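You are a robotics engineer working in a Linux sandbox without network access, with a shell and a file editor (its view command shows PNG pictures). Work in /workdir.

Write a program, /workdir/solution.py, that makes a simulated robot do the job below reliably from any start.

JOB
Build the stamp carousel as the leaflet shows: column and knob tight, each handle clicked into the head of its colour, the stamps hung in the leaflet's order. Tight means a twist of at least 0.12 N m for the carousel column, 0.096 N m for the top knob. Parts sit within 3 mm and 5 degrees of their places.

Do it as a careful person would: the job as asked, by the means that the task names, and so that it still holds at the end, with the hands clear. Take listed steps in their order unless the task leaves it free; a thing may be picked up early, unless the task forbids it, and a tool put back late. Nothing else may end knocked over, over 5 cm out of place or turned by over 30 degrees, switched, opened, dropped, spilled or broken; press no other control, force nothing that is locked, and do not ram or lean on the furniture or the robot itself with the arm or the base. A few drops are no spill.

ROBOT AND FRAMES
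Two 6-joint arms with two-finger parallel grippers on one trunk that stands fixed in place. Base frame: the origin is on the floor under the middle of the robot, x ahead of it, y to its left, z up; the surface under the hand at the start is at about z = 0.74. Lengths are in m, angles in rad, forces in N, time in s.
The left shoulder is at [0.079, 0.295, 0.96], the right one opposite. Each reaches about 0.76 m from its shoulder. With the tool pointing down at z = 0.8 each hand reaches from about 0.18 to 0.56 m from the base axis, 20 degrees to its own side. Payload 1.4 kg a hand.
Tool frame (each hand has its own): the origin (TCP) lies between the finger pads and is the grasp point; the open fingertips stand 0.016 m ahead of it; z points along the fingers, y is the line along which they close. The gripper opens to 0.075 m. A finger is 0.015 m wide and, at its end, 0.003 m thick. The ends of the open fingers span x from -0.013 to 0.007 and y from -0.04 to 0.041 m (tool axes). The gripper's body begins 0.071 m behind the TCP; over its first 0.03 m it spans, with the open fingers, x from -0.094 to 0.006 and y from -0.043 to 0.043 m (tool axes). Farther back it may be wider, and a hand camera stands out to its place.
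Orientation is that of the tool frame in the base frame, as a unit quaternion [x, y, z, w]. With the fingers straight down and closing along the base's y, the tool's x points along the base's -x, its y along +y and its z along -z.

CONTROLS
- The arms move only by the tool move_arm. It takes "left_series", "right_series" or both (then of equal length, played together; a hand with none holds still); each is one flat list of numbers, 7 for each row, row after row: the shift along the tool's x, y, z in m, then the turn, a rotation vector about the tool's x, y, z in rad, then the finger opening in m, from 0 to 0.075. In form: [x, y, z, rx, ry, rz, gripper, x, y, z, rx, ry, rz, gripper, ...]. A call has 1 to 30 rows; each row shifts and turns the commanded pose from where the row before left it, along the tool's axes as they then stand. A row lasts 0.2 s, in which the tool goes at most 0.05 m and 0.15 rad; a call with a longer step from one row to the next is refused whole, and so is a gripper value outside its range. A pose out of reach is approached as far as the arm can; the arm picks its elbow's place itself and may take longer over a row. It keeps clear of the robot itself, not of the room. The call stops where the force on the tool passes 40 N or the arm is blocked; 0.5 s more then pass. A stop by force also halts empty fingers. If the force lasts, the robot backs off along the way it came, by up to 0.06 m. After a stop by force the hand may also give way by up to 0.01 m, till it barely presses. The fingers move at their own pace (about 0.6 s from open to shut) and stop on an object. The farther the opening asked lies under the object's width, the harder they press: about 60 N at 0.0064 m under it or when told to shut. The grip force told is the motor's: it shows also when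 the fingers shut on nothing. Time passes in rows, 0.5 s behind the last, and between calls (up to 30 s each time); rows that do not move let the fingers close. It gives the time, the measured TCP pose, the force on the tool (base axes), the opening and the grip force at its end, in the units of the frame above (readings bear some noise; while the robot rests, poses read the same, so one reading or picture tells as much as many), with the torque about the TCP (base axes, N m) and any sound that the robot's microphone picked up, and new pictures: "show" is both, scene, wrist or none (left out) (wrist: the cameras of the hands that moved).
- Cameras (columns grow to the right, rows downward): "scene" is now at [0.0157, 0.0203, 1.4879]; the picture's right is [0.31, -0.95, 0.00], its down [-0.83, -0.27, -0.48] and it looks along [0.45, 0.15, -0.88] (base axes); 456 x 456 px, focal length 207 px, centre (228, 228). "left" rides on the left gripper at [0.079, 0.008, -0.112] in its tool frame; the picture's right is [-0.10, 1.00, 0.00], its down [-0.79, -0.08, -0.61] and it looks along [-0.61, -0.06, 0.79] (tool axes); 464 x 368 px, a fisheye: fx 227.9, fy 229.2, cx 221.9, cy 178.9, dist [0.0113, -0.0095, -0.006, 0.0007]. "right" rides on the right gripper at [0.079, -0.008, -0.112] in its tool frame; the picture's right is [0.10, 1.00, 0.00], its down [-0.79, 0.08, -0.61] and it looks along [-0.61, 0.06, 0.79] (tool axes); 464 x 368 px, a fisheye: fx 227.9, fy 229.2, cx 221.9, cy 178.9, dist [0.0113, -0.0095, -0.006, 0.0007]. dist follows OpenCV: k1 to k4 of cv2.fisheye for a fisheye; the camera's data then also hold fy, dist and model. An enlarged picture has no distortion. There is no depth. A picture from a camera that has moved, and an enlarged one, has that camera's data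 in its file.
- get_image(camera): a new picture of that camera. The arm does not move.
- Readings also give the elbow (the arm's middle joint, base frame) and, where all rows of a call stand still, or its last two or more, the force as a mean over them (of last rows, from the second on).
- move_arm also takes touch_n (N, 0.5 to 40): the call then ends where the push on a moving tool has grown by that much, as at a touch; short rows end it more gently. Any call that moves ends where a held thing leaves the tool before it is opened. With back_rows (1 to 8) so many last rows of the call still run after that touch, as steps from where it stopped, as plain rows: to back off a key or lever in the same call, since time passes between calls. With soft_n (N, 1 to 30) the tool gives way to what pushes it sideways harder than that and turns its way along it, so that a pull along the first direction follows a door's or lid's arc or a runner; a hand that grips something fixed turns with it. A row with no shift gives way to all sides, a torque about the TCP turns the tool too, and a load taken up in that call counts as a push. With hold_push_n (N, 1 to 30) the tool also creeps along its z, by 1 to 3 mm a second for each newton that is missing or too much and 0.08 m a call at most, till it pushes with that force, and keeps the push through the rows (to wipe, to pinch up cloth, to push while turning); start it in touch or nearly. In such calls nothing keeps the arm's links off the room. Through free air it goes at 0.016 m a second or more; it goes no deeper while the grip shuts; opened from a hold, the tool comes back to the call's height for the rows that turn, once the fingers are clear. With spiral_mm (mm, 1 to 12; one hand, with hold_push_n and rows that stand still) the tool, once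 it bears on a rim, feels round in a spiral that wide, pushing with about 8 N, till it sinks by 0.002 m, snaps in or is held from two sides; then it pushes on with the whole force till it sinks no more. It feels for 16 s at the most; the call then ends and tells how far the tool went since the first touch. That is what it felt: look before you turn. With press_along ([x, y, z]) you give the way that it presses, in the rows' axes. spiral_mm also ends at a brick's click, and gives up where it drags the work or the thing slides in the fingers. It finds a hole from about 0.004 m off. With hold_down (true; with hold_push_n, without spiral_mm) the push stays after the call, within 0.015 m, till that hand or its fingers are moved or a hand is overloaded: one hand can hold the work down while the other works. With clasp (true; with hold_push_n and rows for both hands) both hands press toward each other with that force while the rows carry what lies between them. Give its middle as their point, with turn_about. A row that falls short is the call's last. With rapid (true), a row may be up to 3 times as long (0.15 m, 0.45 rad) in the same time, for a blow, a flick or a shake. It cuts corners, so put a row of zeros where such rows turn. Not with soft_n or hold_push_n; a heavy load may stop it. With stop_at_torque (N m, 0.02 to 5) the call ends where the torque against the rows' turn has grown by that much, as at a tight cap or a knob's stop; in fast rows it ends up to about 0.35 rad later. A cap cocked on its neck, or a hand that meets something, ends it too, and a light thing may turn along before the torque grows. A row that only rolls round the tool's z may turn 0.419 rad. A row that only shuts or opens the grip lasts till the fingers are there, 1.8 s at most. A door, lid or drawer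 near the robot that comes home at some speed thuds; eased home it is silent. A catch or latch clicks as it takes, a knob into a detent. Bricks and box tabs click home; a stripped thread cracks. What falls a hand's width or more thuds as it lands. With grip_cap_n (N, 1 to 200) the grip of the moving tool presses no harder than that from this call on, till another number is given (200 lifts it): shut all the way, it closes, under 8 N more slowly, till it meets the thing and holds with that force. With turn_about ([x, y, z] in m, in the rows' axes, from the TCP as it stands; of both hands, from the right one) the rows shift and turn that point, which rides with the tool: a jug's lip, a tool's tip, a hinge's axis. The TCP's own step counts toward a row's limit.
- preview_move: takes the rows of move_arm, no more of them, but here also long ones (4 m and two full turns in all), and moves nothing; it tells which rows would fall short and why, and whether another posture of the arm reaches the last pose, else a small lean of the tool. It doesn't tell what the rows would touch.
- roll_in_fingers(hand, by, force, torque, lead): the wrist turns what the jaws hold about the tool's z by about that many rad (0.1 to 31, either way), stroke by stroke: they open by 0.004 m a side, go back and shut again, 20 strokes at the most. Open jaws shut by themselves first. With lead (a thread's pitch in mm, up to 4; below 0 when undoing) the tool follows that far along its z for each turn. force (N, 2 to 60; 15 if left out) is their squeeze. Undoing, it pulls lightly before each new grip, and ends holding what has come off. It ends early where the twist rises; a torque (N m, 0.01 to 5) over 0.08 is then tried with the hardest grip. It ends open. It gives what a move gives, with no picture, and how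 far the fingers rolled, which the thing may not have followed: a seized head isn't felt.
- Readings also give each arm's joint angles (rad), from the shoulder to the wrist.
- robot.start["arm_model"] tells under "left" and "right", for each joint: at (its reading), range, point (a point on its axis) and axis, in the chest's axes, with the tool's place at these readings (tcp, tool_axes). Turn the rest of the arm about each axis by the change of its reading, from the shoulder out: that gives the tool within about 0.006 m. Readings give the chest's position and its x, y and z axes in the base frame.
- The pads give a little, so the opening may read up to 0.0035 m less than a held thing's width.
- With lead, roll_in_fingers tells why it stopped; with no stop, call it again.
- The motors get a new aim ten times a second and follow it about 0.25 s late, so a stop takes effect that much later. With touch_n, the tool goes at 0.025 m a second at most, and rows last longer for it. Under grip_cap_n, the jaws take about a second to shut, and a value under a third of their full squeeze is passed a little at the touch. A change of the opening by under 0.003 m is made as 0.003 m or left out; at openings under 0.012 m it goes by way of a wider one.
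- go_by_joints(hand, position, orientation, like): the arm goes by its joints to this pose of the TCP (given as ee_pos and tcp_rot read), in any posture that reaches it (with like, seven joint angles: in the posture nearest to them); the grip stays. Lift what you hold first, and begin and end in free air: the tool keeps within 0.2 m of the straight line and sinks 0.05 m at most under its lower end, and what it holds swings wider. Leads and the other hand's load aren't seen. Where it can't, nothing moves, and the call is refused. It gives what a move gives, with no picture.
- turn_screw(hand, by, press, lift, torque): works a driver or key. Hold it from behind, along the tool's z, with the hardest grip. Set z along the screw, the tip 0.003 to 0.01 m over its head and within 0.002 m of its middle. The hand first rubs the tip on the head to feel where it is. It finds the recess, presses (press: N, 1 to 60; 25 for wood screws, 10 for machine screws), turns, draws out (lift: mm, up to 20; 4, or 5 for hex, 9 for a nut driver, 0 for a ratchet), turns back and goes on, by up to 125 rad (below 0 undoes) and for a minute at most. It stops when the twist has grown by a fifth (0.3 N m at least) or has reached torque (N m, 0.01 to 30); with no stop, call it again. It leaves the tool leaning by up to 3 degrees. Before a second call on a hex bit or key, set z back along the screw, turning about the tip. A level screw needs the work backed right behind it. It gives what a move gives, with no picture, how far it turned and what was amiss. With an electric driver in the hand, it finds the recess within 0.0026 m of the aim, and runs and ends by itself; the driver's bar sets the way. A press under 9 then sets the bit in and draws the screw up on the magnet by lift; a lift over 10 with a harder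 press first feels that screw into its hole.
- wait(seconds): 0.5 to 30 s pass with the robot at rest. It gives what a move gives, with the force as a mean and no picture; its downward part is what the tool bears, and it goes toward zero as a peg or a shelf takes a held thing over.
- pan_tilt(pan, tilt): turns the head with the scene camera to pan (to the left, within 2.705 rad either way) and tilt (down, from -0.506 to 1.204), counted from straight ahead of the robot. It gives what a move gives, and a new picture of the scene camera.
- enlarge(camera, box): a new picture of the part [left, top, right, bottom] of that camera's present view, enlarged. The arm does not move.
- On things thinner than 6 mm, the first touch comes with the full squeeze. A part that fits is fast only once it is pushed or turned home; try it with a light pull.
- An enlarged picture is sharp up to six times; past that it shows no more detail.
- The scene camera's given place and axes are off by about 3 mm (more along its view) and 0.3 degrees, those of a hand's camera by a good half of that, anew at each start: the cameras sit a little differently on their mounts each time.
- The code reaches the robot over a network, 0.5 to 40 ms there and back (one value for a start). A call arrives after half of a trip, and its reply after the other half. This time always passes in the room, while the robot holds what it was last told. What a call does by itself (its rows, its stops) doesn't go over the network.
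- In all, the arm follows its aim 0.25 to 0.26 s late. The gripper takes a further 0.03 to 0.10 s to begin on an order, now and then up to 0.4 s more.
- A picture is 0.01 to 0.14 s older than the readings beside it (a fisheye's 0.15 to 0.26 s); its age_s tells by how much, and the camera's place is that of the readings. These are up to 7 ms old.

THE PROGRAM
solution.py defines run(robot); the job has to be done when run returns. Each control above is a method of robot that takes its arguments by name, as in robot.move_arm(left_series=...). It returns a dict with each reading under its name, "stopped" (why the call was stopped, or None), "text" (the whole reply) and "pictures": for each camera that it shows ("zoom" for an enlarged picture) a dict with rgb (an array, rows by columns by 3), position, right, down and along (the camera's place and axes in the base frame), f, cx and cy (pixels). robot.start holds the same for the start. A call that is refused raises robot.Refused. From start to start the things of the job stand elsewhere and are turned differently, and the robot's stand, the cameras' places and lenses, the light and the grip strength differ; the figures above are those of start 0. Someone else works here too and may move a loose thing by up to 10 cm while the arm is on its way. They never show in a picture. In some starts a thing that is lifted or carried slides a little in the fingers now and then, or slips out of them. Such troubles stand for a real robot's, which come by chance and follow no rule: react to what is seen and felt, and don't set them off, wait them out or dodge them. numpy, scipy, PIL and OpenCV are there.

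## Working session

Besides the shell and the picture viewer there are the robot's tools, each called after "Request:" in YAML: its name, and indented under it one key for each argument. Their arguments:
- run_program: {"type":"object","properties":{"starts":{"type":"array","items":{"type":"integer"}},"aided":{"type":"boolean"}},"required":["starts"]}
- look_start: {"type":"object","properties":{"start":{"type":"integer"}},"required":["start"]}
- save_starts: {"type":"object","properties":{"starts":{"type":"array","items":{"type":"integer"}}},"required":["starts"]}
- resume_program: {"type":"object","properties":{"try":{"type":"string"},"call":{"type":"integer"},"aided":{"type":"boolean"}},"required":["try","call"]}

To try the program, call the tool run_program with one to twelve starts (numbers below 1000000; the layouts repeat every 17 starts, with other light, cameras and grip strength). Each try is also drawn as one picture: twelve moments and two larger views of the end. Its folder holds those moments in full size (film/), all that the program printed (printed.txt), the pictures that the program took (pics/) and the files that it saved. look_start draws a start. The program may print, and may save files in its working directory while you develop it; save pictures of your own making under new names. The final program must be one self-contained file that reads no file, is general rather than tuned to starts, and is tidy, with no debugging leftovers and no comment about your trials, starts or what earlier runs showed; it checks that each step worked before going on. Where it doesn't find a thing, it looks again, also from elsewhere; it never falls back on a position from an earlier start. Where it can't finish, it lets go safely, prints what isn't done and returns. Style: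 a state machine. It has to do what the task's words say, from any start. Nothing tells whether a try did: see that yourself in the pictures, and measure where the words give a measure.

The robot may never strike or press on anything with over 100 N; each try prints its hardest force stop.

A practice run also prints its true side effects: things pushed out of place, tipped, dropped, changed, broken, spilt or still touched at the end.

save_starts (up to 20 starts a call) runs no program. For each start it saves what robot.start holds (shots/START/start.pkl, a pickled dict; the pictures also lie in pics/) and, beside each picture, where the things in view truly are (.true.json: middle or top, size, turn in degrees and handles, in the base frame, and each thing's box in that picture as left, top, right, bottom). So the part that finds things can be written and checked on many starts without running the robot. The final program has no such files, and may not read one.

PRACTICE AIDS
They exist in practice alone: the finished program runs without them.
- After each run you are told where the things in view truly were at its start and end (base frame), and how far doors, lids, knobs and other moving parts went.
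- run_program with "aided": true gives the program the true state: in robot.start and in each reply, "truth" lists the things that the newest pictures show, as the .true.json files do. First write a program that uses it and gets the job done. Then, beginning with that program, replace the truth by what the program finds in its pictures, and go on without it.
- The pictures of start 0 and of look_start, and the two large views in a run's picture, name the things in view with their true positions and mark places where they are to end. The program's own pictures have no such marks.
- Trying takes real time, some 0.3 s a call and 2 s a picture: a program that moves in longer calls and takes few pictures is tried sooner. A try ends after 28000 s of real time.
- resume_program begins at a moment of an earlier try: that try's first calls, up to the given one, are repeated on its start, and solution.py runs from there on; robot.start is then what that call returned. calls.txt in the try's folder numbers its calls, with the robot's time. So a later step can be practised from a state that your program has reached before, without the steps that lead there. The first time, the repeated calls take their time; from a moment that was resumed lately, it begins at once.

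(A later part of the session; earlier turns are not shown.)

Request:
run_program:
  starts: [83,84,85,86,87,88,89,90,91,92,97,98]

```text
start 83: the program ran to its end; ended at 1743 s after 979 calls; force stops 0; side effects: none; picture: runs/064_start83/film.png
truly, at the start (base frame, m): carousel foot middle [0.442, 0.214, 0.757], turned 156.0 degrees; stamp wheel middle [0.524, 0.427, 0.752], turned -101.0 degrees; brass collar middle [0.548, 0.174, 0.745], turned 94.0 degrees; stamp head middle [0.454, -0.19, 0.752], turned -175.0 degrees; stamp head middle [0.512, 0.093, 0.752], turned 135.0 degrees; stamp head middle [0.398, -0.167, 0.752], turned 105.0 degrees; stamp head middle [0.634, 0.091, 0.752], turned -92.0 degrees; stamp head middle [0.435, -0.009, 0.752], turned -90.0 degrees; stamp head middle [0.438, -0.067, 0.752], turned -129.0 degrees; carousel column middle [0.579, 0.281, 0.751], turned 54.0 degrees; top knob middle [0.336, 0.174, 0.754], turned -95.0 degrees; stamp handle middle [0.388, 0.047, 0.752], turned -160.0 degrees; stamp handle middle [0.664, -0.189, 0.752], turned 83.0 degrees; stamp handle middle [0.596, 0.161, 0.752], turned -83.0 degrees; stamp handle middle [0.353, -0.04, 0.752], turned -147.0 degrees; stamp handle middle [0.576, 0.08, 0.752], turned -63.0 degrees
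truly, at the end (base frame, m): carousel foot middle [0.411, 0.326, 0.757], turned 152.0 degrees; stamp wheel middle [0.411, 0.326, 0.87], turned -116.0 degrees; brass collar middle [0.411, 0.327, 0.887], turned 117.0 degrees; stamp head middle [0.434, 0.377, 0.817], turned -173.0 degrees; stamp head middle [0.648, 0.085, 0.758], turned -95.0 degrees; stamp head middle [0.435, -0.009, 0.752], turned -90.0 degrees; stamp head middle [0.438, -0.067, 0.752], turned -129.0 degrees; top knob middle [0.411, 0.326, 0.907], turned 18.0 degrees; stamp handle middle [0.469, 0.329, 0.851], turned -93.0 degrees; stamp handle middle [0.435, 0.378, 0.851], turned -124.0 degrees; stamp handle middle [0.377, 0.375, 0.853], turned -150.0 degrees; stamp handle middle [0.669, 0.074, 0.783], turned -177.0 degrees; stamp handle middle [0.57, 0.077, 0.752], turned -137.0 degrees; stamp handle middle [0.346, -0.108, 0.752], turned -81.0 degrees; care tray middle [0.46, 0.72, 0.755], turned -90.0 degrees
[827] Setback: the left arm stopped: stopped in row 8 (left hand): the held thing left the tool; the commanded pose is now the measured one
[851] Setback: the green stamp is nowhere to be seen
[872] Setback: the green stamp is nowhere to be seen
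[893] Setback: the green stamp is nowhere to be seen
[914] Setback: the green stamp is nowhere to be seen
[935] Setback: the green stamp is nowhere to be seen
[956] Setback: the green stamp is nowhere to be seen
[979] Not done: green stamp, blue stamp, purple stamp
calls 979 robot 1743 s real 2673 s

start 84: the program ran to its end; ended at 2146 s after 1155 calls; force stops 0; side effects: none; picture: runs/064_start84/film.png
truly, at the start (base frame, m): carousel foot middle [0.437, 0.137, 0.757], turned -11.0 degrees; stamp wheel middle [0.497, 0.394, 0.752], turned 179.0 degrees; brass collar middle [0.356, 0.39, 0.745], turned 92.0 degrees; stamp head middle [0.27, 0.16, 0.752], turned 95.0 degrees; stamp head middle [0.594, -0.245, 0.752], turned 174.0 degrees; stamp head middle [0.364, -0.189, 0.752], turned 2.0 degrees; stamp head middle [0.567, 0.012, 0.752], turned -74.0 degrees; stamp head middle [0.287, 0.024, 0.752], turned -105.0 degrees; stamp head middle [0.395, -0.134, 0.752], turned 153.0 degrees; carousel column middle [0.327, 0.146, 0.751], turned -165.0 degrees; top knob middle [0.384, 0.311, 0.754], turned -94.0 degrees; stamp handle middle [0.54, 0.119, 0.752], turned -94.0 degrees; stamp handle middle [0.67, -0.17, 0.752], turned 93.0 degrees; stamp handle middle [0.501, -0.235, 0.752], turned 156.0 degrees; stamp handle middle [0.4, -0.058, 0.752], turned -99.0 degrees; stamp handle middle [0.309, -0.037, 0.752], turned -155.0 degrees
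truly, at the end (base frame, m): carousel foot middle [0.413, 0.264, 0.757], turned -10.0 degrees; stamp wheel middle [0.413, 0.263, 0.869], turned 163.0 degrees; brass collar middle [0.413, 0.263, 0.887], turned 130.0 degrees; stamp head middle [0.359, 0.281, 0.819], turned -29.0 degrees; stamp head middle [0.371, 0.223, 0.819], turned -129.0 degrees; stamp head middle [0.426, 0.207, 0.819], turned 156.0 degrees; top knob middle [0.413, 0.264, 0.907], turned -33.0 degrees; stamp handle middle [0.469, 0.246, 0.853], turned -16.0 degrees; stamp handle middle [0.457, 0.303, 0.853], turned -132.0 degrees; stamp handle middle [0.4, 0.32, 0.853], turned -178.0 degrees; stamp handle middle [0.359, 0.281, 0.853], turned -149.0 degrees; stamp handle middle [0.371, 0.223, 0.853], turned 29.0 degrees; stamp handle middle [0.426, 0.207, 0.853], turned 145.0 degrees; care tray middle [0.41, 0.67, 0.755], turned -90.0 degrees
[55] Setback: the knob is not where it was
[1155] The stamp carousel is built.
calls 1155 robot 2146 s real 3369 s

start 85: the program ran to its end; ended at 1883 s after 1007 calls; force stops 0; side effects: none; picture: runs/064_start85/film.png
truly, at the start (base frame, m): carousel foot middle [0.418, 0.264, 0.757], turned -169.0 degrees; stamp wheel middle [0.442, 0.45, 0.752], turned -17.0 degrees; brass collar middle [0.395, 0.112, 0.745], turned -8.0 degrees; stamp head middle [0.341, 0.029, 0.752], turned -74.0 degrees; stamp head middle [0.315, 0.183, 0.752], turned 6.0 degrees; stamp head middle [0.288, 0.089, 0.752], turned 155.0 degrees; stamp head middle [0.631, -0.178, 0.752], turned -127.0 degrees; stamp head middle [0.644, -0.008, 0.752], turned -115.0 degrees; stamp head middle [0.336, -0.175, 0.752], turned 66.0 degrees; carousel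 column middle [0.5, 0.063, 0.751], turned 134.0 degrees; top knob middle [0.551, 0.052, 0.754], turned 13.0 degrees; stamp handle middle [0.468, 0.13, 0.752], turned 138.0 degrees; stamp handle middle [0.3, -0.073, 0.752], turned 83.0 degrees; stamp handle middle [0.544, 0.262, 0.752], turned -136.0 degrees; stamp handle middle [0.374, -0.074, 0.752], turned 45.0 degrees; stamp handle middle [0.542, 0.159, 0.752], turned -82.0 degrees
truly, at the end (base frame, m): carousel foot middle [0.373, 0.315, 0.757], turned -170.0 degrees; stamp wheel middle [0.373, 0.314, 0.869], turned -38.0 degrees; brass collar middle [0.373, 0.314, 0.887], turned 23.0 degrees; stamp head middle [0.318, 0.292, 0.819], turned -36.0 degrees; stamp head middle [0.364, 0.257, 0.819], turned -132.0 degrees; stamp head middle [0.419, 0.278, 0.819], turned 118.0 degrees; top knob middle [0.373, 0.315, 0.907], turned 93.0 degrees; stamp handle middle [0.427, 0.336, 0.853], turned 119.0 degrees; stamp handle middle [0.382, 0.372, 0.853], turned -55.0 degrees; stamp handle middle [0.328, 0.35, 0.853], turned 69.0 degrees; stamp handle middle [0.318, 0.292, 0.853], turned -116.0 degrees; stamp handle middle [0.364, 0.257, 0.853], turned -53.0 degrees; stamp handle middle [0.419, 0.278, 0.853], turned -59.0 degrees; care tray middle [0.41, 0.72, 0.755], turned -90.0 degrees
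[1007] The stamp carousel is built.
calls 1007 robot 1882 s real 2982 s

start 86: the program ran to its end; ended at 2202 s after 1197 calls; force stops 0; side effects: none; picture: runs/064_start86/film.png
truly, at the start (base frame, m): carousel foot middle [0.51, -0.04, 0.757], turned 93.0 degrees; stamp wheel middle [0.518, 0.316, 0.752], turned 177.0 degrees; brass collar middle [0.428, 0.088, 0.745], turned 137.0 degrees; stamp head middle [0.318, -0.199, 0.752], turned 176.0 degrees; stamp head middle [0.393, -0.025, 0.752], turned -3.0 degrees; stamp head middle [0.417, -0.193, 0.752], turned -134.0 degrees; stamp head middle [0.358, -0.126, 0.752], turned -45.0 degrees; stamp head middle [0.413, -0.122, 0.752], turned 12.0 degrees; stamp head middle [0.428, -0.358, 0.752], turned 51.0 degrees; carousel column middle [0.355, 0.236, 0.751], turned -179.0 degrees; top knob middle [0.452, 0.186, 0.754], turned -18.0 degrees; stamp handle middle [0.357, -0.284, 0.752], turned -165.0 degrees; stamp handle middle [0.599, 0.133, 0.752], turned -155.0 degrees; stamp handle middle [0.515, 0.109, 0.752], turned -27.0 degrees; stamp handle middle [0.725, -0.24, 0.752], turned 107.0 degrees; stamp handle middle [0.547, -0.315, 0.752], turned -177.0 degrees
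truly, at the end (base frame, m): carousel foot middle [0.379, 0.243, 0.757], turned 84.0 degrees; stamp wheel middle [0.378, 0.243, 0.869], turned 155.0 degrees; brass collar middle [0.378, 0.243, 0.887], turned 159.0 degrees; stamp head middle [0.326, 0.267, 0.819], turned 11.0 degrees; stamp head middle [0.331, 0.209, 0.819], turned 78.0 degrees; carousel column middle [0.379, 0.243, 0.833], turned 70.0 degrees; top knob middle [0.379, 0.243, 0.907], turned -42.0 degrees; stamp handle middle [0.431, 0.219, 0.853], turned 146.0 degrees; stamp handle middle [0.425, 0.277, 0.853], turned -16.0 degrees; stamp handle middle [0.372, 0.301, 0.853], turned 118.0 degrees; stamp handle middle [0.326, 0.267, 0.853], turned -115.0 degrees; stamp handle middle [0.331, 0.209, 0.853], turned 170.0 degrees; stamp handle middle [0.383, 0.184, 0.853], turned -117.0 degrees; care tray middle [0.46, 0.57, 0.755], turned -90.0 degrees; handle block middle [0.55, -0.21, 0.748], turned -90.0 degrees
[853] Setback: the fingers did not close well on the green handle
[1197] The stamp carousel is built.
calls 1197 robot 2201 s real 3341 s

start 87: the program ran to its end; ended at 2206 s after 1162 calls; force stops 0; side effects: none; picture: runs/064_start87/film.png
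truly, at the start (base frame, m): carousel foot middle [0.458, 0.078, 0.757], turned -3.0 degrees; stamp wheel middle [0.541, 0.35, 0.752], turned 18.0 degrees; brass collar middle [0.531, 0.2, 0.745], turned -131.0 degrees; stamp head middle [0.332, 0.068, 0.752], turned -180.0 degrees; stamp head middle [0.369, -0.306, 0.752], turned 154.0 degrees; stamp head middle [0.425, -0.206, 0.752], turned 147.0 degrees; stamp head middle [0.441, -0.298, 0.752], turned 47.0 degrees; stamp head middle [0.402, -0.15, 0.752], turned 63.0 degrees; stamp head middle [0.525, -0.02, 0.752], turned -129.0 degrees; carousel column middle [0.629, 0.118, 0.751], turned -155.0 degrees; top knob middle [0.578, 0.147, 0.754], turned -72.0 degrees; stamp handle middle [0.535, -0.306, 0.752], turned -5.0 degrees; stamp handle middle [0.438, -0.091, 0.752], turned -45.0 degrees; stamp handle middle [0.616, -0.018, 0.752], turned 52.0 degrees; stamp handle middle [0.334, 0.232, 0.752], turned 64.0 degrees; stamp handle middle [0.693, -0.263, 0.752], turned 140.0 degrees
truly, at the end (base frame, m): carousel foot middle [0.386, 0.315, 0.757], turned -7.0 degrees; stamp wheel middle [0.387, 0.314, 0.869], turned -52.0 degrees; brass collar middle [0.387, 0.314, 0.887], turned -123.0 degrees; stamp head middle [0.328, 0.307, 0.819], turned 164.0 degrees; stamp head middle [0.365, 0.261, 0.819], turned 160.0 degrees; stamp head middle [0.423, 0.268, 0.819], turned -112.0 degrees; top knob middle [0.386, 0.315, 0.907], turned -6.0 degrees; stamp handle middle [0.445, 0.323, 0.853], turned -40.0 degrees; stamp handle middle [0.409, 0.368, 0.853], turned -103.0 degrees; stamp handle middle [0.351, 0.36, 0.853], turned -34.0 degrees; stamp handle middle [0.328, 0.307, 0.853], turned -119.0 degrees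; stamp handle middle [0.365, 0.261, 0.853], turned -161.0 degrees; stamp handle middle [0.423, 0.268, 0.853], turned -141.0 degrees; care tray middle [0.46, 0.62, 0.755], turned -90.0 degrees
[158] Setback: the left arm did not get to where it was sent
[161] Setback: the left arm did not get to where it was sent
[164] Setback: the left arm did not get to where it was sent
[167] Setback: the left arm did not get to where it was sent
[326] Setback: the wheel is not where it was
[1162] The stamp carousel is built.
calls 1162 robot 2205 s real 3439 s

start 88: the program ran to its end; ended at 2040 s after 1105 calls; force stops 0; side effects: none; picture: runs/064_start88/film.png
truly, at the start (base frame, m): carousel foot middle [0.56, 0.157, 0.757], turned 130.0 degrees; stamp wheel middle [0.5, 0.452, 0.752], turned -113.0 degrees; brass collar middle [0.524, 0.293, 0.745], turned 112.0 degrees; stamp head middle [0.353, 0.045, 0.752], turned 151.0 degrees; stamp head middle [0.453, -0.115, 0.752], turned 91.0 degrees; stamp head middle [0.414, -0.044, 0.752], turned 169.0 degrees; stamp head middle [0.693, -0.081, 0.752], turned 49.0 degrees; stamp head middle [0.335, -0.048, 0.752], turned 5.0 degrees; stamp head middle [0.339, -0.209, 0.752], turned 106.0 degrees; carousel column middle [0.355, 0.197, 0.751], turned -180.0 degrees; top knob middle [0.408, 0.108, 0.754], turned 54.0 degrees; stamp handle middle [0.51, -0.184, 0.752], turned -123.0 degrees; stamp handle middle [0.438, -0.221, 0.752], turned -118.0 degrees; stamp handle middle [0.413, 0.05, 0.752], turned -73.0 degrees; stamp handle middle [0.385, -0.125, 0.752], turned -97.0 degrees; stamp handle middle [0.432, 0.183, 0.752], turned -57.0 degrees
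truly, at the end (base frame, m): carousel foot middle [0.423, 0.271, 0.757], turned 111.0 degrees; stamp wheel middle [0.423, 0.27, 0.869], turned -134.0 degrees; brass collar middle [0.423, 0.27, 0.887], turned 87.0 degrees; stamp head middle [0.367, 0.285, 0.819], turned 63.0 degrees; stamp head middle [0.383, 0.229, 0.819], turned -99.0 degrees; top knob middle [0.423, 0.271, 0.907], turned 170.0 degrees; stamp handle middle [0.481, 0.256, 0.853], turned -21.0 degrees; stamp handle middle [0.464, 0.311, 0.853], turned -63.0 degrees; stamp handle middle [0.408, 0.328, 0.853], turned -104.0 degrees; stamp handle middle [0.367, 0.285, 0.853], turned -110.0 degrees; stamp handle middle [0.383, 0.229, 0.853], turned 160.0 degrees; stamp handle middle [0.439, 0.215, 0.853], turned 142.0 degrees; care tray middle [0.46, 0.72, 0.755], turned -90.0 degrees
[1105] The stamp carousel is built.
calls 1105 robot 2040 s real 3167 s

start 89: the program ran to its end; ended at 2156 s after 1136 calls; force stops 0; side effects: none; picture: runs/064_start89/film.png
truly, at the start (base frame, m): carousel foot middle [0.387, 0.126, 0.757], turned -2.0 degrees; stamp wheel middle [0.299, 0.315, 0.752], turned 163.0 degrees; brass collar middle [0.258, 0.153, 0.745], turned 158.0 degrees; stamp head middle [0.671, -0.225, 0.752], turned 176.0 degrees; stamp head middle [0.35, -0.127, 0.752], turned 40.0 degrees; stamp head middle [0.426, -0.242, 0.752], turned 107.0 degrees; stamp head middle [0.478, 0.027, 0.752], turned -60.0 degrees; stamp head middle [0.212, 0.028, 0.752], turned -135.0 degrees; stamp head middle [0.274, -0.081, 0.752], turned 103.0 degrees; carousel column middle [0.453, 0.272, 0.751], turned -21.0 degrees; top knob middle [0.244, 0.1, 0.754], turned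 -51.0 degrees; stamp handle middle [0.275, 0.003, 0.752], turned -171.0 degrees; stamp handle middle [0.268, -0.212, 0.752], turned -129.0 degrees; stamp handle middle [0.332, 0.025, 0.752], turned 174.0 degrees; stamp handle middle [0.397, 0.025, 0.752], turned 149.0 degrees; stamp handle middle [0.493, -0.248, 0.752], turned -80.0 degrees
truly, at the end (base frame, m): carousel foot middle [0.389, 0.198, 0.757], turned -4.0 degrees; stamp wheel middle [0.389, 0.198, 0.869], turned 107.0 degrees; brass collar middle [0.389, 0.198, 0.887], turned -145.0 degrees; stamp head middle [0.331, 0.212, 0.819], turned -37.0 degrees; stamp head middle [0.349, 0.155, 0.819], turned 170.0 degrees; stamp head middle [0.404, 0.143, 0.819], turned 122.0 degrees; top knob middle [0.389, 0.198, 0.907], turned 100.0 degrees; stamp handle middle [0.444, 0.185, 0.853], turned -132.0 degrees; stamp handle middle [0.427, 0.239, 0.853], turned -24.0 degrees; stamp handle middle [0.372, 0.253, 0.853], turned 112.0 degrees; stamp handle middle [0.331, 0.212, 0.853], turned -93.0 degrees; stamp handle middle [0.349, 0.155, 0.853], turned -101.0 degrees; stamp handle middle [0.404, 0.143, 0.853], turned 72.0 degrees; care tray middle [0.36, 0.67, 0.755], turned -90.0 degrees; handle block middle [0.45, -0.11, 0.748], turned -90.0 degrees
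[167] Setback: the column does not go onto the foot
[1136] The stamp carousel is built.
calls 1136 robot 2155 s real 3445 s

start 90: the program ran to its end; ended at 2069 s after 1097 calls; force stops 0; side effects: none; picture: runs/064_start90/film.png
truly, at the start (base frame, m): carousel foot middle [0.43, 0.06, 0.757], turned -90.0 degrees; stamp wheel middle [0.499, 0.358, 0.752], turned 92.0 degrees; brass collar middle [0.489, -0.031, 0.745], turned 43.0 degrees; stamp head middle [0.275, -0.259, 0.752], turned 141.0 degrees; stamp head middle [0.398, -0.137, 0.752], turned 76.0 degrees; stamp head middle [0.341, 0.028, 0.752], turned -116.0 degrees; stamp head middle [0.394, -0.283, 0.752], turned 13.0 degrees; stamp head middle [0.399, -0.048, 0.752], turned 156.0 degrees; stamp head middle [0.34, -0.17, 0.752], turned -71.0 degrees; carousel column middle [0.34, 0.243, 0.751], turned -170.0 degrees; top knob middle [0.535, 0.038, 0.754], turned 142.0 degrees; stamp handle middle [0.273, 0.115, 0.752], turned 165.0 degrees; stamp handle middle [0.55, 0.181, 0.752], turned -38.0 degrees; stamp handle middle [0.471, 0.206, 0.752], turned -86.0 degrees; stamp handle middle [0.55, -0.039, 0.752], turned 176.0 degrees; stamp handle middle [0.702, -0.242, 0.752], turned 119.0 degrees
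truly, at the end (base frame, m): carousel foot middle [0.349, 0.295, 0.757], turned -109.0 degrees; stamp wheel middle [0.349, 0.295, 0.869], turned 145.0 degrees; brass collar middle [0.349, 0.295, 0.887], turned 62.0 degrees; stamp head middle [0.296, 0.27, 0.819], turned 118.0 degrees; stamp head middle [0.344, 0.237, 0.819], turned 151.0 degrees; stamp head middle [0.396, 0.262, 0.819], turned -16.0 degrees; top knob middle [0.349, 0.295, 0.907], turned -115.0 degrees; stamp handle middle [0.402, 0.321, 0.853], turned 107.0 degrees; stamp handle middle [0.354, 0.353, 0.853], turned -113.0 degrees; stamp handle middle [0.301, 0.329, 0.853], turned -114.0 degrees; stamp handle middle [0.296, 0.27, 0.853], turned -68.0 degrees; stamp handle middle [0.344, 0.237, 0.853], turned 81.0 degrees; stamp handle middle [0.396, 0.262, 0.853], turned 161.0 degrees; care tray middle [0.41, 0.62, 0.755], turned -90.0 degrees; handle block middle [0.5, -0.16, 0.748], turned -90.0 degrees
[1097] The stamp carousel is built.
calls 1097 robot 2068 s real 3336 s

start 91: the program ran to its end; ended at 1958 s after 1040 calls; force stops 0; side effects: none; picture: runs/064_start91/film.png
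truly, at the start (base frame, m): carousel foot middle [0.527, 0.201, 0.757], turned -79.0 degrees; stamp wheel middle [0.398, 0.403, 0.752], turned -144.0 degrees; brass collar middle [0.469, 0.018, 0.745], turned 163.0 degrees; stamp head middle [0.318, -0.091, 0.752], turned 168.0 degrees; stamp head middle [0.369, -0.183, 0.752], turned -163.0 degrees; stamp head middle [0.412, 0.251, 0.752], turned 98.0 degrees; stamp head middle [0.614, -0.188, 0.752], turned 108.0 degrees; stamp head middle [0.375, -0.068, 0.752], turned 123.0 degrees; stamp head middle [0.445, 0.076, 0.752], turned 151.0 degrees; carousel column middle [0.323, 0.113, 0.751], turned -176.0 degrees; top knob middle [0.549, 0.367, 0.754], turned 134.0 degrees; stamp handle middle [0.444, -0.157, 0.752], turned -13.0 degrees; stamp handle middle [0.524, -0.187, 0.752], turned 47.0 degrees; stamp handle middle [0.592, 0.025, 0.778], turned -90.0 degrees; stamp handle middle [0.319, -0.005, 0.752], turned 124.0 degrees; stamp handle middle [0.708, -0.103, 0.752], turned -102.0 degrees
truly, at the end (base frame, m): carousel foot middle [0.394, 0.246, 0.757], turned -85.0 degrees; stamp wheel middle [0.393, 0.245, 0.869], turned -164.0 degrees; brass collar middle [0.394, 0.245, 0.887], turned -169.0 degrees; stamp head middle [0.434, 0.206, 0.819], turned 167.0 degrees; top knob middle [0.394, 0.246, 0.907], turned 140.0 degrees; stamp handle middle [0.45, 0.262, 0.853], turned -31.0 degrees; stamp handle middle [0.408, 0.302, 0.853], turned -92.0 degrees; stamp handle middle [0.352, 0.285, 0.853], turned -63.0 degrees; stamp handle middle [0.338, 0.229, 0.853], turned -130.0 degrees; stamp handle middle [0.379, 0.189, 0.853], turned -48.0 degrees; stamp handle middle [0.434, 0.206, 0.853], turned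 -129.0 degrees; care tray middle [0.46, 0.72, 0.755], turned -90.0 degrees
[1040] The stamp carousel is built.
calls 1040 robot 1958 s real 3208 s

start 92: the program ran to its end; ended at 1992 s after 1084 calls; force stops 0; side effects: none; picture: runs/064_start92/film.png
truly, at the start (base frame, m): carousel foot middle [0.478, 0.188, 0.757], turned -87.0 degrees; stamp wheel middle [0.453, 0.444, 0.752], turned -84.0 degrees; brass collar middle [0.515, 0.08, 0.745], turned 138.0 degrees; stamp head middle [0.381, 0.165, 0.752], turned 2.0 degrees; stamp head middle [0.405, -0.105, 0.752], turned -45.0 degrees; stamp head middle [0.607, 0.151, 0.752], turned 61.0 degrees; stamp head middle [0.435, -0.18, 0.752], turned -169.0 degrees; stamp head middle [0.389, 0.068, 0.752], turned 139.0 degrees; carousel column middle [0.343, 0.352, 0.751], turned -20.0 degrees; top knob middle [0.327, 0.401, 0.754], turned -102.0 degrees; stamp handle middle [0.433, -0.026, 0.752], turned -56.0 degrees; stamp handle middle [0.344, -0.042, 0.752], turned -151.0 degrees; stamp handle middle [0.583, 0.067, 0.752], turned 170.0 degrees; stamp handle middle [0.545, 0.297, 0.752], turned 132.0 degrees; stamp handle middle [0.37, -0.174, 0.752], turned 46.0 degrees; stamp handle middle [0.681, -0.109, 0.752], turned 17.0 degrees
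truly, at the end (base frame, m): carousel foot middle [0.44, 0.284, 0.757], turned -90.0 degrees; stamp wheel middle [0.44, 0.283, 0.869], turned -116.0 degrees; brass collar middle [0.44, 0.283, 0.887], turned 162.0 degrees; stamp head middle [0.382, 0.28, 0.819], turned -77.0 degrees; stamp head middle [0.414, 0.231, 0.819], turned 92.0 degrees; stamp head middle [0.473, 0.235, 0.819], turned 153.0 degrees; top knob middle [0.44, 0.284, 0.907], turned -156.0 degrees; stamp handle middle [0.498, 0.288, 0.853], turned -55.0 degrees; stamp handle middle [0.466, 0.336, 0.853], turned -6.0 degrees; stamp handle middle [0.409, 0.332, 0.853], turned 168.0 degrees; stamp handle middle [0.382, 0.28, 0.853], turned -164.0 degrees; stamp handle middle [0.414, 0.231, 0.853], turned -91.0 degrees; stamp handle middle [0.473, 0.235, 0.853], turned -41.0 degrees; care tray middle [0.46, 0.72, 0.755], turned -90.0 degrees
[1084] The stamp carousel is built.
calls 1084 robot 1992 s real 3190 s

start 97: the program ran to its end; ended at 2267 s after 1223 calls; force stops 0; side effects: none; picture: runs/064_start97/film.png
truly, at the start (base frame, m): carousel foot middle [0.43, 0.11, 0.757], turned -90.0 degrees; stamp wheel middle [0.389, 0.388, 0.752], turned 26.0 degrees; brass collar middle [0.384, 0.201, 0.745], turned 13.0 degrees; stamp head middle [0.349, -0.075, 0.752], turned -8.0 degrees; stamp head middle [0.322, -0.026, 0.752], turned -87.0 degrees; stamp head middle [0.334, -0.153, 0.752], turned -174.0 degrees; stamp head middle [0.402, -0.151, 0.752], turned 65.0 degrees; stamp head middle [0.399, -0.24, 0.752], turned 133.0 degrees; stamp head middle [0.613, -0.116, 0.752], turned -11.0 degrees; carousel column middle [0.511, 0.204, 0.751], turned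 -105.0 degrees; top knob middle [0.294, 0.242, 0.754], turned -58.0 degrees; stamp handle middle [0.571, 0.183, 0.752], turned -180.0 degrees; stamp handle middle [0.469, -0.235, 0.752], turned 30.0 degrees; stamp handle middle [0.578, 0.1, 0.752], turned -111.0 degrees; stamp handle middle [0.461, 0.025, 0.752], turned 9.0 degrees; stamp handle middle [0.311, -0.23, 0.752], turned -70.0 degrees
truly, at the end (base frame, m): carousel foot middle [0.361, 0.237, 0.757], turned -91.0 degrees; stamp wheel middle [0.36, 0.237, 0.869], turned 27.0 degrees; brass collar middle [0.36, 0.237, 0.887], turned 70.0 degrees; stamp head middle [0.308, 0.21, 0.819], turned -150.0 degrees; stamp head middle [0.357, 0.178, 0.819], turned 26.0 degrees; top knob middle [0.361, 0.237, 0.907], turned -40.0 degrees; stamp handle middle [0.408, 0.205, 0.853], turned 41.0 degrees; stamp handle middle [0.412, 0.263, 0.853], turned -178.0 degrees; stamp handle middle [0.363, 0.294, 0.853], turned -135.0 degrees; stamp handle middle [0.313, 0.269, 0.853], turned -63.0 degrees; stamp handle middle [0.308, 0.21, 0.853], turned 146.0 degrees; stamp handle middle [0.357, 0.178, 0.853], turned -112.0 degrees; care tray middle [0.41, 0.67, 0.755], turned -90.0 degrees
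[495] Setback: the foot has shifted under the knob
[1223] The stamp carousel is built.
calls 1223 robot 2267 s real 3611 s

start 98: the program ran to its end; ended at 1981 s after 1065 calls; force stops 0; side effects: none; picture: runs/064_start98/film.png
truly, at the start (base frame, m): carousel foot middle [0.487, 0.153, 0.757], turned -94.0 degrees; stamp wheel middle [0.546, 0.343, 0.752], turned -113.0 degrees; brass collar middle [0.342, 0.159, 0.745], turned 30.0 degrees; stamp head middle [0.375, -0.035, 0.752], turned 130.0 degrees; stamp head middle [0.698, -0.196, 0.752], turned -114.0 degrees; stamp head middle [0.592, 0.106, 0.752], turned -159.0 degrees; stamp head middle [0.529, 0.036, 0.752], turned -96.0 degrees; stamp head middle [0.37, 0.023, 0.752], turned -171.0 degrees; stamp head middle [0.348, -0.136, 0.752], turned -47.0 degrees; carousel column middle [0.338, 0.237, 0.749], turned 97.0 degrees; top knob middle [0.614, 0.023, 0.754], turned -52.0 degrees; stamp handle middle [0.517, -0.241, 0.752], turned -86.0 degrees; stamp handle middle [0.452, -0.049, 0.752], turned 58.0 degrees; stamp handle middle [0.452, 0.043, 0.752], turned 112.0 degrees; stamp handle middle [0.414, -0.226, 0.752], turned -149.0 degrees; stamp handle middle [0.436, -0.151, 0.752], turned 14.0 degrees
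truly, at the end (base frame, m): carousel foot middle [0.386, 0.302, 0.757], turned -101.0 degrees; stamp wheel middle [0.386, 0.301, 0.869], turned -120.0 degrees; brass collar middle [0.386, 0.301, 0.887], turned 101.0 degrees; stamp head middle [0.328, 0.302, 0.819], turned -48.0 degrees; stamp head middle [0.356, 0.251, 0.819], turned 107.0 degrees; stamp head middle [0.415, 0.251, 0.819], turned -14.0 degrees; top knob middle [0.386, 0.302, 0.907], turned 106.0 degrees; stamp handle middle [0.444, 0.302, 0.853], turned 127.0 degrees; stamp handle middle [0.415, 0.352, 0.853], turned -110.0 degrees; stamp handle middle [0.357, 0.352, 0.853], turned -96.0 degrees; stamp handle middle [0.328, 0.302, 0.853], turned -101.0 degrees; stamp handle middle [0.356, 0.251, 0.853], turned -141.0 degrees; stamp handle middle [0.415, 0.251, 0.853], turned 128.0 degrees; care tray middle [0.46, 0.67, 0.755], turned -90.0 degrees
[1065] The stamp carousel is built.
calls 1065 robot 1981 s real 3109 s
```

```bash
cd /workdir/runs/064_start83; awk -F'[][]' '$2+0>=790 && $2+0<=872' log.txt | cut -c1-170 | head -70; awk '$1>=815 && $1<=832' moves.txt | cut -c1-160; ls v | tail -30 | tr '\n' ' '
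```

```text
  [793] sight foot 0.85 [-0.   0.   0.   0.2]
  [793] wheel tilt 57 stamps [ 1.6 -0.7  0. ] [ 0.3 -0.2  0. ] [ 1.4 -0.9  0. ]
  [793] confirm moved green head [-1.9  1.2  0.  -0. ]
  [793] confirm moved green handle [-1.1  1.4  0.   0. ]
== [793] PRESS ['green stamp']  robot 1468 s, real 2266 s
  [793] take green handle left grip 0 lean 40 merit -2.53 at [626.6  96.3 806.7]
  [795] locate(0) 0.93 [-0.   0.2  0.  -0.6  0.  -0.6]
  [795] sight green handle 0.84 [-0.3 -0.4  0.   0. ]
  [798] settle(2) [ 1.   0.3  0.4  0.  -3.4 -4.5]
  [801] settle(2) [ 0.6  0.3  1.9  6.5 -2.8 -6.3]
  [802] took: opening 25.2 (width 26.0)
  [803] lower 13.7 (8,) -> [ 3.4 -2.  16.3] [-17.6   8.5] from [ 0.4  1.3 15.2] [-4.7 -2.6]
  [804] lower 13.7 (14,) -> [ 3.6 -1.9 16.5] [-14.7   7.9] from [ 3.3  2.1 16.3] [-17.6   8.5]
  [805] heard: snap
  [805] STOPPED: stopped in row 5 (left hand): the arm was blocked; the commanded pose is now the measured one
== [809] LOOK ['green stamp']  robot 1499 s, real 2300 s
  [820] sight foot 0.85 [-0.  -0.   0.   0.1]
  [820] wheel tilt 57 stamps [ 1.6 -0.7  0. ] [ 0.3 -0.2  0. ] [ 1.4 -0.9  0. ]
== [820] HANG ['green stamp']  robot 1506 s, real 2317 s
  [820] take green stamp left grip 0 lean 40 merit -0.29 at [625.8  96.1 805.2]
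  [822] locate(0) 0.88 [-0.2 -0.3  0.1  0.4  0.7  1.3]
  [822] sight green stamp 0.92 [ 0.2  0.1 -0.  -0. ]
  [823] settle(0) [-0.2  0.3 -0.9 -0.5  1.2 -2.1]
  [824] settle(0) [ 0.5 -0.1 -0.4 -0.9  4.3 -0.5]
  [825] took: opening 25.2 (width 26.0)
  [826] STOPPED: stopped in row 8 (left hand): the held thing left the tool; the commanded pose is now the measured one
!! [827] Setback: the left arm stopped: stopped in row 8 (left hand): the held thing left the tool; the commanded pose is now the measured one
== [827] RECOVER ['green stamp']  robot 1523 s, real 2334 s
== [830] LOOK ['green stamp']  robot 1528 s, real 2339 s
  [841] sight foot 0.85 [-0.  0.  0.  0.]
  [841] wheel tilt 57 stamps [ 1.6 -0.7  0. ] [ 0.3 -0.2  0. ] [ 1.4 -1.   0. ]
  [841] confirm moved blue handle [-7.  -4.  -0.  72.6]
  [841] sought green stamp: None
  [843] locate(0) 0.92 [ 0.4  0.7  0.  -1.4  2.6  1.4]
  [846] sought green stamp: None
  [850] locate(0) 1.00 [-0.5  0.4  0.3  1.8  0.9  1.4]
  [851] sought green stamp: None
!! [851] Setback: the green stamp is nowhere to be seen
== [851] RECOVER ['green stamp']  robot 1556 s, real 2386 s
== [851] LOOK ['green stamp']  robot 1556 s, real 2386 s
  [862] sight foot 0.86 [-0.  -0.   0.   0.1]
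  [862] wheel tilt 57 stamps [ 1.6 -0.7  0. ] [ 0.3 -0.2  0. ] [ 1.4 -1.   0. ]
  [862] sought green stamp: None
  [864] locate(0) 0.93 [ 0.9  0.8  0.1 -1.2  1.1  1.8]
  [867] sought green stamp: None
  [871] locate(0) 1.00 [-0.2  0.2  0.1  0.8  0.4  0.7]
  [872] sought green stamp: None
!! [872] Setback: the green stamp is nowhere to be seen
== [872] RECOVER ['green stamp']  robot 1586 s, real 2434 s
== [872] LOOK ['green stamp']  robot 1586 s, real 2434 s
821 l 1513.4 rows 19 a [-0.35, 0.82, 1.33, 0.3, -0.01, 0.01] short [-1.9  1.9 -8.2  2.2  8.7 -3.3] pull [  1.6  -0.9 -12.2   1.5   9.6   0. ] 
823 l 1516.5 rows 5 a [-0.35, 0.92, 1.24, 0.3, -0.01, -0.0] short [-1.1 -0.7 -1.8  1.5  2.7  1.9] pull [ 2.2 -3.4 -6.6  1.   4.5  4.8] 
824 l 1518.6 rows 5 a [-0.35, 1.0, 1.14, 0.32, -0.01, 0.0] short [-0.4 -5.9 11.6 -9.3  2.1 -0.8] pull [ 2.8 -8.4  5.9 -8.8  4.   2.3] 
828 l 1524.2 rows 1 a [-0.35, 0.98, 1.09, 0.38, -0.0, 0.0] short [ 0.5 -0.2  0.1 -0.3 -1.5  0.9] pull [ 3.5 -3.1 -5.  -0.6  1.2  3.9] 
830 l 1528.2 rows 8 a [-0.35, 0.8, 1.27, 0.37, -0.0, -0.0] short [ 0.4  4.5 -7.   7.2  0.2  2.5] pull [  3.4   1.6 -11.7   6.1   2.5   5.4] 
831 l 1533.2 rows 19 a [0.55, -0.1, 1.76, 1.34, -0.0, -0.0] short [ 0.5  3.7 -7.1  8.4  0.3  3.7] pull [  3.6   3.6 -11.4   7.8   2.6   6.4] 
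0738_0.jpg 0760_0.jpg 0762_0.jpg 0771_0.jpg 0771_1.jpg 0793_0.jpg 0795_0.jpg 0820_0.jpg 0822_0.jpg 0841_0.jpg 0846_0.jpg 0851_0.jpg 0862_0.jpg 0867_0.jpg 0872_0.jpg 0883_0.jpg 0888_0.jpg 0893_0.jpg 0904_0.jpg 0909_0.jpg 0914_0.jpg 0925_0.jpg 0930_0.jpg 0935_0.jpg 0946_0.jpg 0951_0.jpg 0956_0.jpg 0967_0.jpg 0972_0.jpg 0977_0.jpg 
```

```bash
cd /workdir/runs/064_start87; awk -F'[][]' '$2+0>=120 && $2+0<=200' log.txt | cut -c1-170 | head -70; awk '$1>=140 && $1<=175' moves.txt | cut -c1-190; awk -F'[][]' '$2+0>=305 && $2+0<=345' log.txt | cut -c1-170 | head -30
```

```text
  [120] locate(0) 0.96 [-1.3  1.3 -0.6 -2.6 -4.   0. ]
  [120] sight column 0.82 [ 0.3  0.3 -0.  -1.7]
  [125] settle(4) [-0.6  0.4 -2.7  7.9  3.4 11.5]
  [127] settle(1) [ 0.3 -0.1  0.8 -0.9 -0.5 13.8]
  [128] took: opening 16.9 (width 18.0)
  [129] put column at [466.1 133.5 751.6]
  [132] locate(0) 0.92 [-0.2 -0.4  0.1  1.   0.9  0.7]
  [132] hold 0.87 [ 1.2  0.7  0.   0.  -0.1 -0. ]
  [137] locate(0) 0.90 [ 0.4 -0.4 -0.3  0.5 -1.3  0.9]
  [137] sight column 0.87 [ -2.6   0.5  -0.  -14.2]
== [137] LOOK ['column']  robot 289 s, real 548 s
== [148] MOUNT ['column']  robot 297 s, real 567 s
  [148] take column left grip 1 lean -50 merit -0.72 at [465.2 133.8 751.6]
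  [150] locate(0) 0.86 [-0.6 -1.   0.5  2.1 -2.1  0.6]
  [150] sight column 0.73 [ 0.2  0.6 -0.  -2.2]
  [151] settle(0) [-0.3 -0.4  0.7  0.1  3.9  1.3]
  [154] settle(2) [ 0.3  0.2  0.5 -7.4 -1.   0.4]
  [155] took: opening 16.9 (width 18.0)
  [156] put column at [436.1 184.5 800. ]
!! [158] Setback: the left arm did not get to where it was sent
== [158] RECOVER ['column']  robot 327 s, real 606 s
  [158] put column at [456.1  94.5 800. ]
!! [161] Setback: the left arm did not get to where it was sent
== [161] RECOVER ['column']  robot 341 s, real 629 s
  [161] put column at [436.1  64.5 800. ]
!! [164] Setback: the left arm did not get to where it was sent
== [164] RECOVER ['column']  robot 357 s, real 658 s
  [164] put column at [446.1 174.5 800. ]
!! [167] Setback: the left arm did not get to where it was sent
== [167] RECOVER ['column']  robot 372 s, real 683 s
  [167] put column at [406.1  44.5 800. ]
  [169] locate(0) 0.92 [ 0.5  0.9 -0.1 -3.  -3.8  0.1]
  [174] locate(0) 0.88 [-0.1 -0.4 -0.5  0.3 -0.3 -1.8]
  [174] sight column 0.48 [-3.9 -5.6  0.  -0. ]
== [174] LOOK ['column']  robot 387 s, real 708 s
  [185] confirm moved purple handle [-2.3  0.9  0.  19.9]
  [185] sought column: (array([435.3,  76.7, 751.6]), 'tilt 94', 'moved 140.6')
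== [185] MOUNT ['column']  robot 394 s, real 734 s
  [185] take column right grip 1 lean -55 merit -0.59 at [435.3  76.7 751.6]
  [187] locate(0) 0.87 [-0.1 -0.2 -0.7 -2.1 -0.3 -0.8]
  [187] sight column 0.66 [  0.1  -1.3  -0.  -18.7]
  [188] settle(0) [-0.2 -0.6  0.1  0.  -2.4  3. ]
  [190] settle(1) [ 0.8  0.2  0.7  1.4 -6.6 -2.6]
  [191] took: opening 16.9 (width 18.0)
  [192] put column at [436.1 124.5 800. ]
  [195] locate(0) 0.92 [-1.3  0.4  0.6  2.7  0.1  3.5]
  [195] hold 0.70 [ 0.  -0.1  0.  -0.   0.2 -0.1]
149 l 307.8 rows 24 a [-0.1, 0.68, 1.77, 0.62, -0.76, -1.45] short [-0.6  3.8 -6.2 -2.2 -1.5  2.7] pull [ 2.2  0.4 -8.6 -1.6  1.4  6.3] 
151 l 311.4 rows 5 a [-0.14, 0.73, 1.77, 0.53, -0.76, -1.39] short [ 1.   0.5  2.2 -4.8  0.3 -3.2] pull [ 3.4 -2.6 -0.8 -4.   2.9  1.2] 
152 l 313.8 rows 6 a [-0.17, 0.77, 1.77, 0.45, -0.76, -1.35] short [-2.2 -0.4  7.7 -6.7  1.9  0.5] pull [ 1.1 -3.4  4.5 -6.   4.3  4.2] 
153 l 315.1 rows 1 a [-0.17, 0.77, 1.78, 0.43, -0.76, -1.35] short [-1.3  0.4  0.3  8.2  1.9  0.3] pull [ 1.7 -2.6 -2.6  7.4  4.2  4. ] 
154 l 316.4 rows 1 a [-0.17, 0.77, 1.78, 0.44, -0.76, -1.35] short [ 0.  -0.1  0.3  0.7  0.3  1.7] pull [ 2.7 -3.2 -2.6  2.1  3.1  5.3] 
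156 l 319.8 rows 5 a [-0.17, 0.72, 1.77, 0.5, -0.76, -1.35] short [ 2.2  0.3  4.9 -1.2 -3.9  0.1] pull [  4.5 -11.5  -3.2  -4.6 -15.2   3.9] 
157 l 326.7 rows 25 a [-0.73, 0.76, 1.73, 0.91, 0.99, -1.28] short [   6.1   46.6   13.4  -81.1 -154.4   10.3] pull [  7.7  33.    7.2 -60.9 -93.4  12.9] 
160 l 340.5 rows 48 a [-0.1, 0.84, 1.56, 0.72, -0.97, 1.45] short [ -3.4  41.9  33.7  49.4 111.5  11.9] pull [ 0.3 27.3 25.6 47.8 67.4 14.1] 
163 l 355.9 rows 54 a [-0.95, 0.83, 1.59, 0.76, 0.98, -1.45] short [   7.    38.8   19.6    5.2 -124.5   -4.9] pull [  8.5  24.4  12.    8.3 -66.7  -0.3] 
166 l 371.2 rows 54 a [0.11, 0.74, 1.78, 0.64, -0.95, 1.39] short [-3.6 31.7 18.8 63.4 93.7 19.8] pull [ 0.2 19.1 12.  61.6 53.2 21. ] 
168 l 376.5 rows 10 a [-0.26, 0.96, 1.39, 1.08, -0.84, 1.19] short [ 0.2 22.3 -5.3 -8.8 19.2 -9.3] pull [  2.8   9.  -11.2   2.3  -6.   -4.3] 
170 l 380.9 rows 8 a [-0.26, 0.98, 1.37, 1.11, -0.86, 1.18] short [ -0.2  52.6  17.4 -78.8  31.1  -3. ] pull [  2.6  37.2  10.6 -56.4   4.6   0.9] 
171 l 382.1 rows 1 a [-0.26, 0.98, 1.37, 1.1, -0.86, 1.19] short [ 2.4  0.1  0.2  3.6  0.1 -2.5] pull [ 4.8 -3.  -3.   3.4  3.   1.5] 
173 l 386.0 rows 8 a [-0.19, 0.99, 1.23, 1.32, -0.83, 1.08] short [ -0.1  -1.6   9.8 -11.9   1.4   2.7] pull [  2.7  -4.6   6.1 -10.3   4.2   6.3] 
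175 l 391.7 rows 16 a [0.55, -0.1, 1.74, 1.35, -0.0, -0.0] short [ 0.9  0.8  8.2 -3.   3.9  0.2] pull [ 3.4  0.   4.  -3.   6.   3.8] 
  [307] twist 0.20 -> 0.00 Nm [-0.   0.5 20.9] open 30.0
  [308] lower 22.0 () -> [-1.8  1.1 21.7] [4.1 1.2] from [-0.1  0.5 20.9] [ 3.4 -2.9]
  [310] twist -0.10 -> 0.37 Nm [-0.6 -0.6 22.1] open 16.9
== [313] LOOK ['wheel']  robot 685 s, real 1112 s
  [324] sight foot 0.99 [-0.4  0.1  0.   0. ]
== [324] MOUNT ['wheel']  robot 690 s, real 1126 s
  [324] take wheel left grip 1 lean 10 merit -0.32 at [541.6 349.  740. ]
  [326] locate(0) 0.34 [ 0.4 -0.9  0.5 -3.2 -1.3  0.4]
  [326] locate(12) 0.33 [ 0.6 -1.1  1.1  0.5 -2.6 -1. ]
  [326] sight wheel 0.30 [0. 0. 0. 0.]
  [326] took: opening 38.0 (width 28.0)
!! [326] Setback: the wheel is not where it was
== [326] RECOVER ['wheel']  robot 698 s, real 1136 s
== [326] LOOK ['wheel']  robot 698 s, real 1136 s
  [337] sight foot 1.00 [-0. -0.  0.  0.]
  [337] sought wheel: (array([556.3, 375.3, 740. ]), 'tilt 0', 'moved 30.2')
== [337] MOUNT ['wheel']  robot 705 s, real 1153 s
  [337] take wheel left grip 1 lean 20 merit -0.34 at [556.3 375.3 740. ]
  [339] locate(0) 0.91 [ 0.6 -0.9  1.   0.6 -3.3  0.4]
  [339] sight wheel 0.92 [-0.  -0.  -0.  -0.3]
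  [340] settle(0) [-0.3  0.1 -0.6 -2.5 -1.8  3.1]
  [343] settle(2) [-0.2  0.9 -0.2 -4.  -2.8 -0.1]
  [344] took: opening 26.0 (width 28.0)
```

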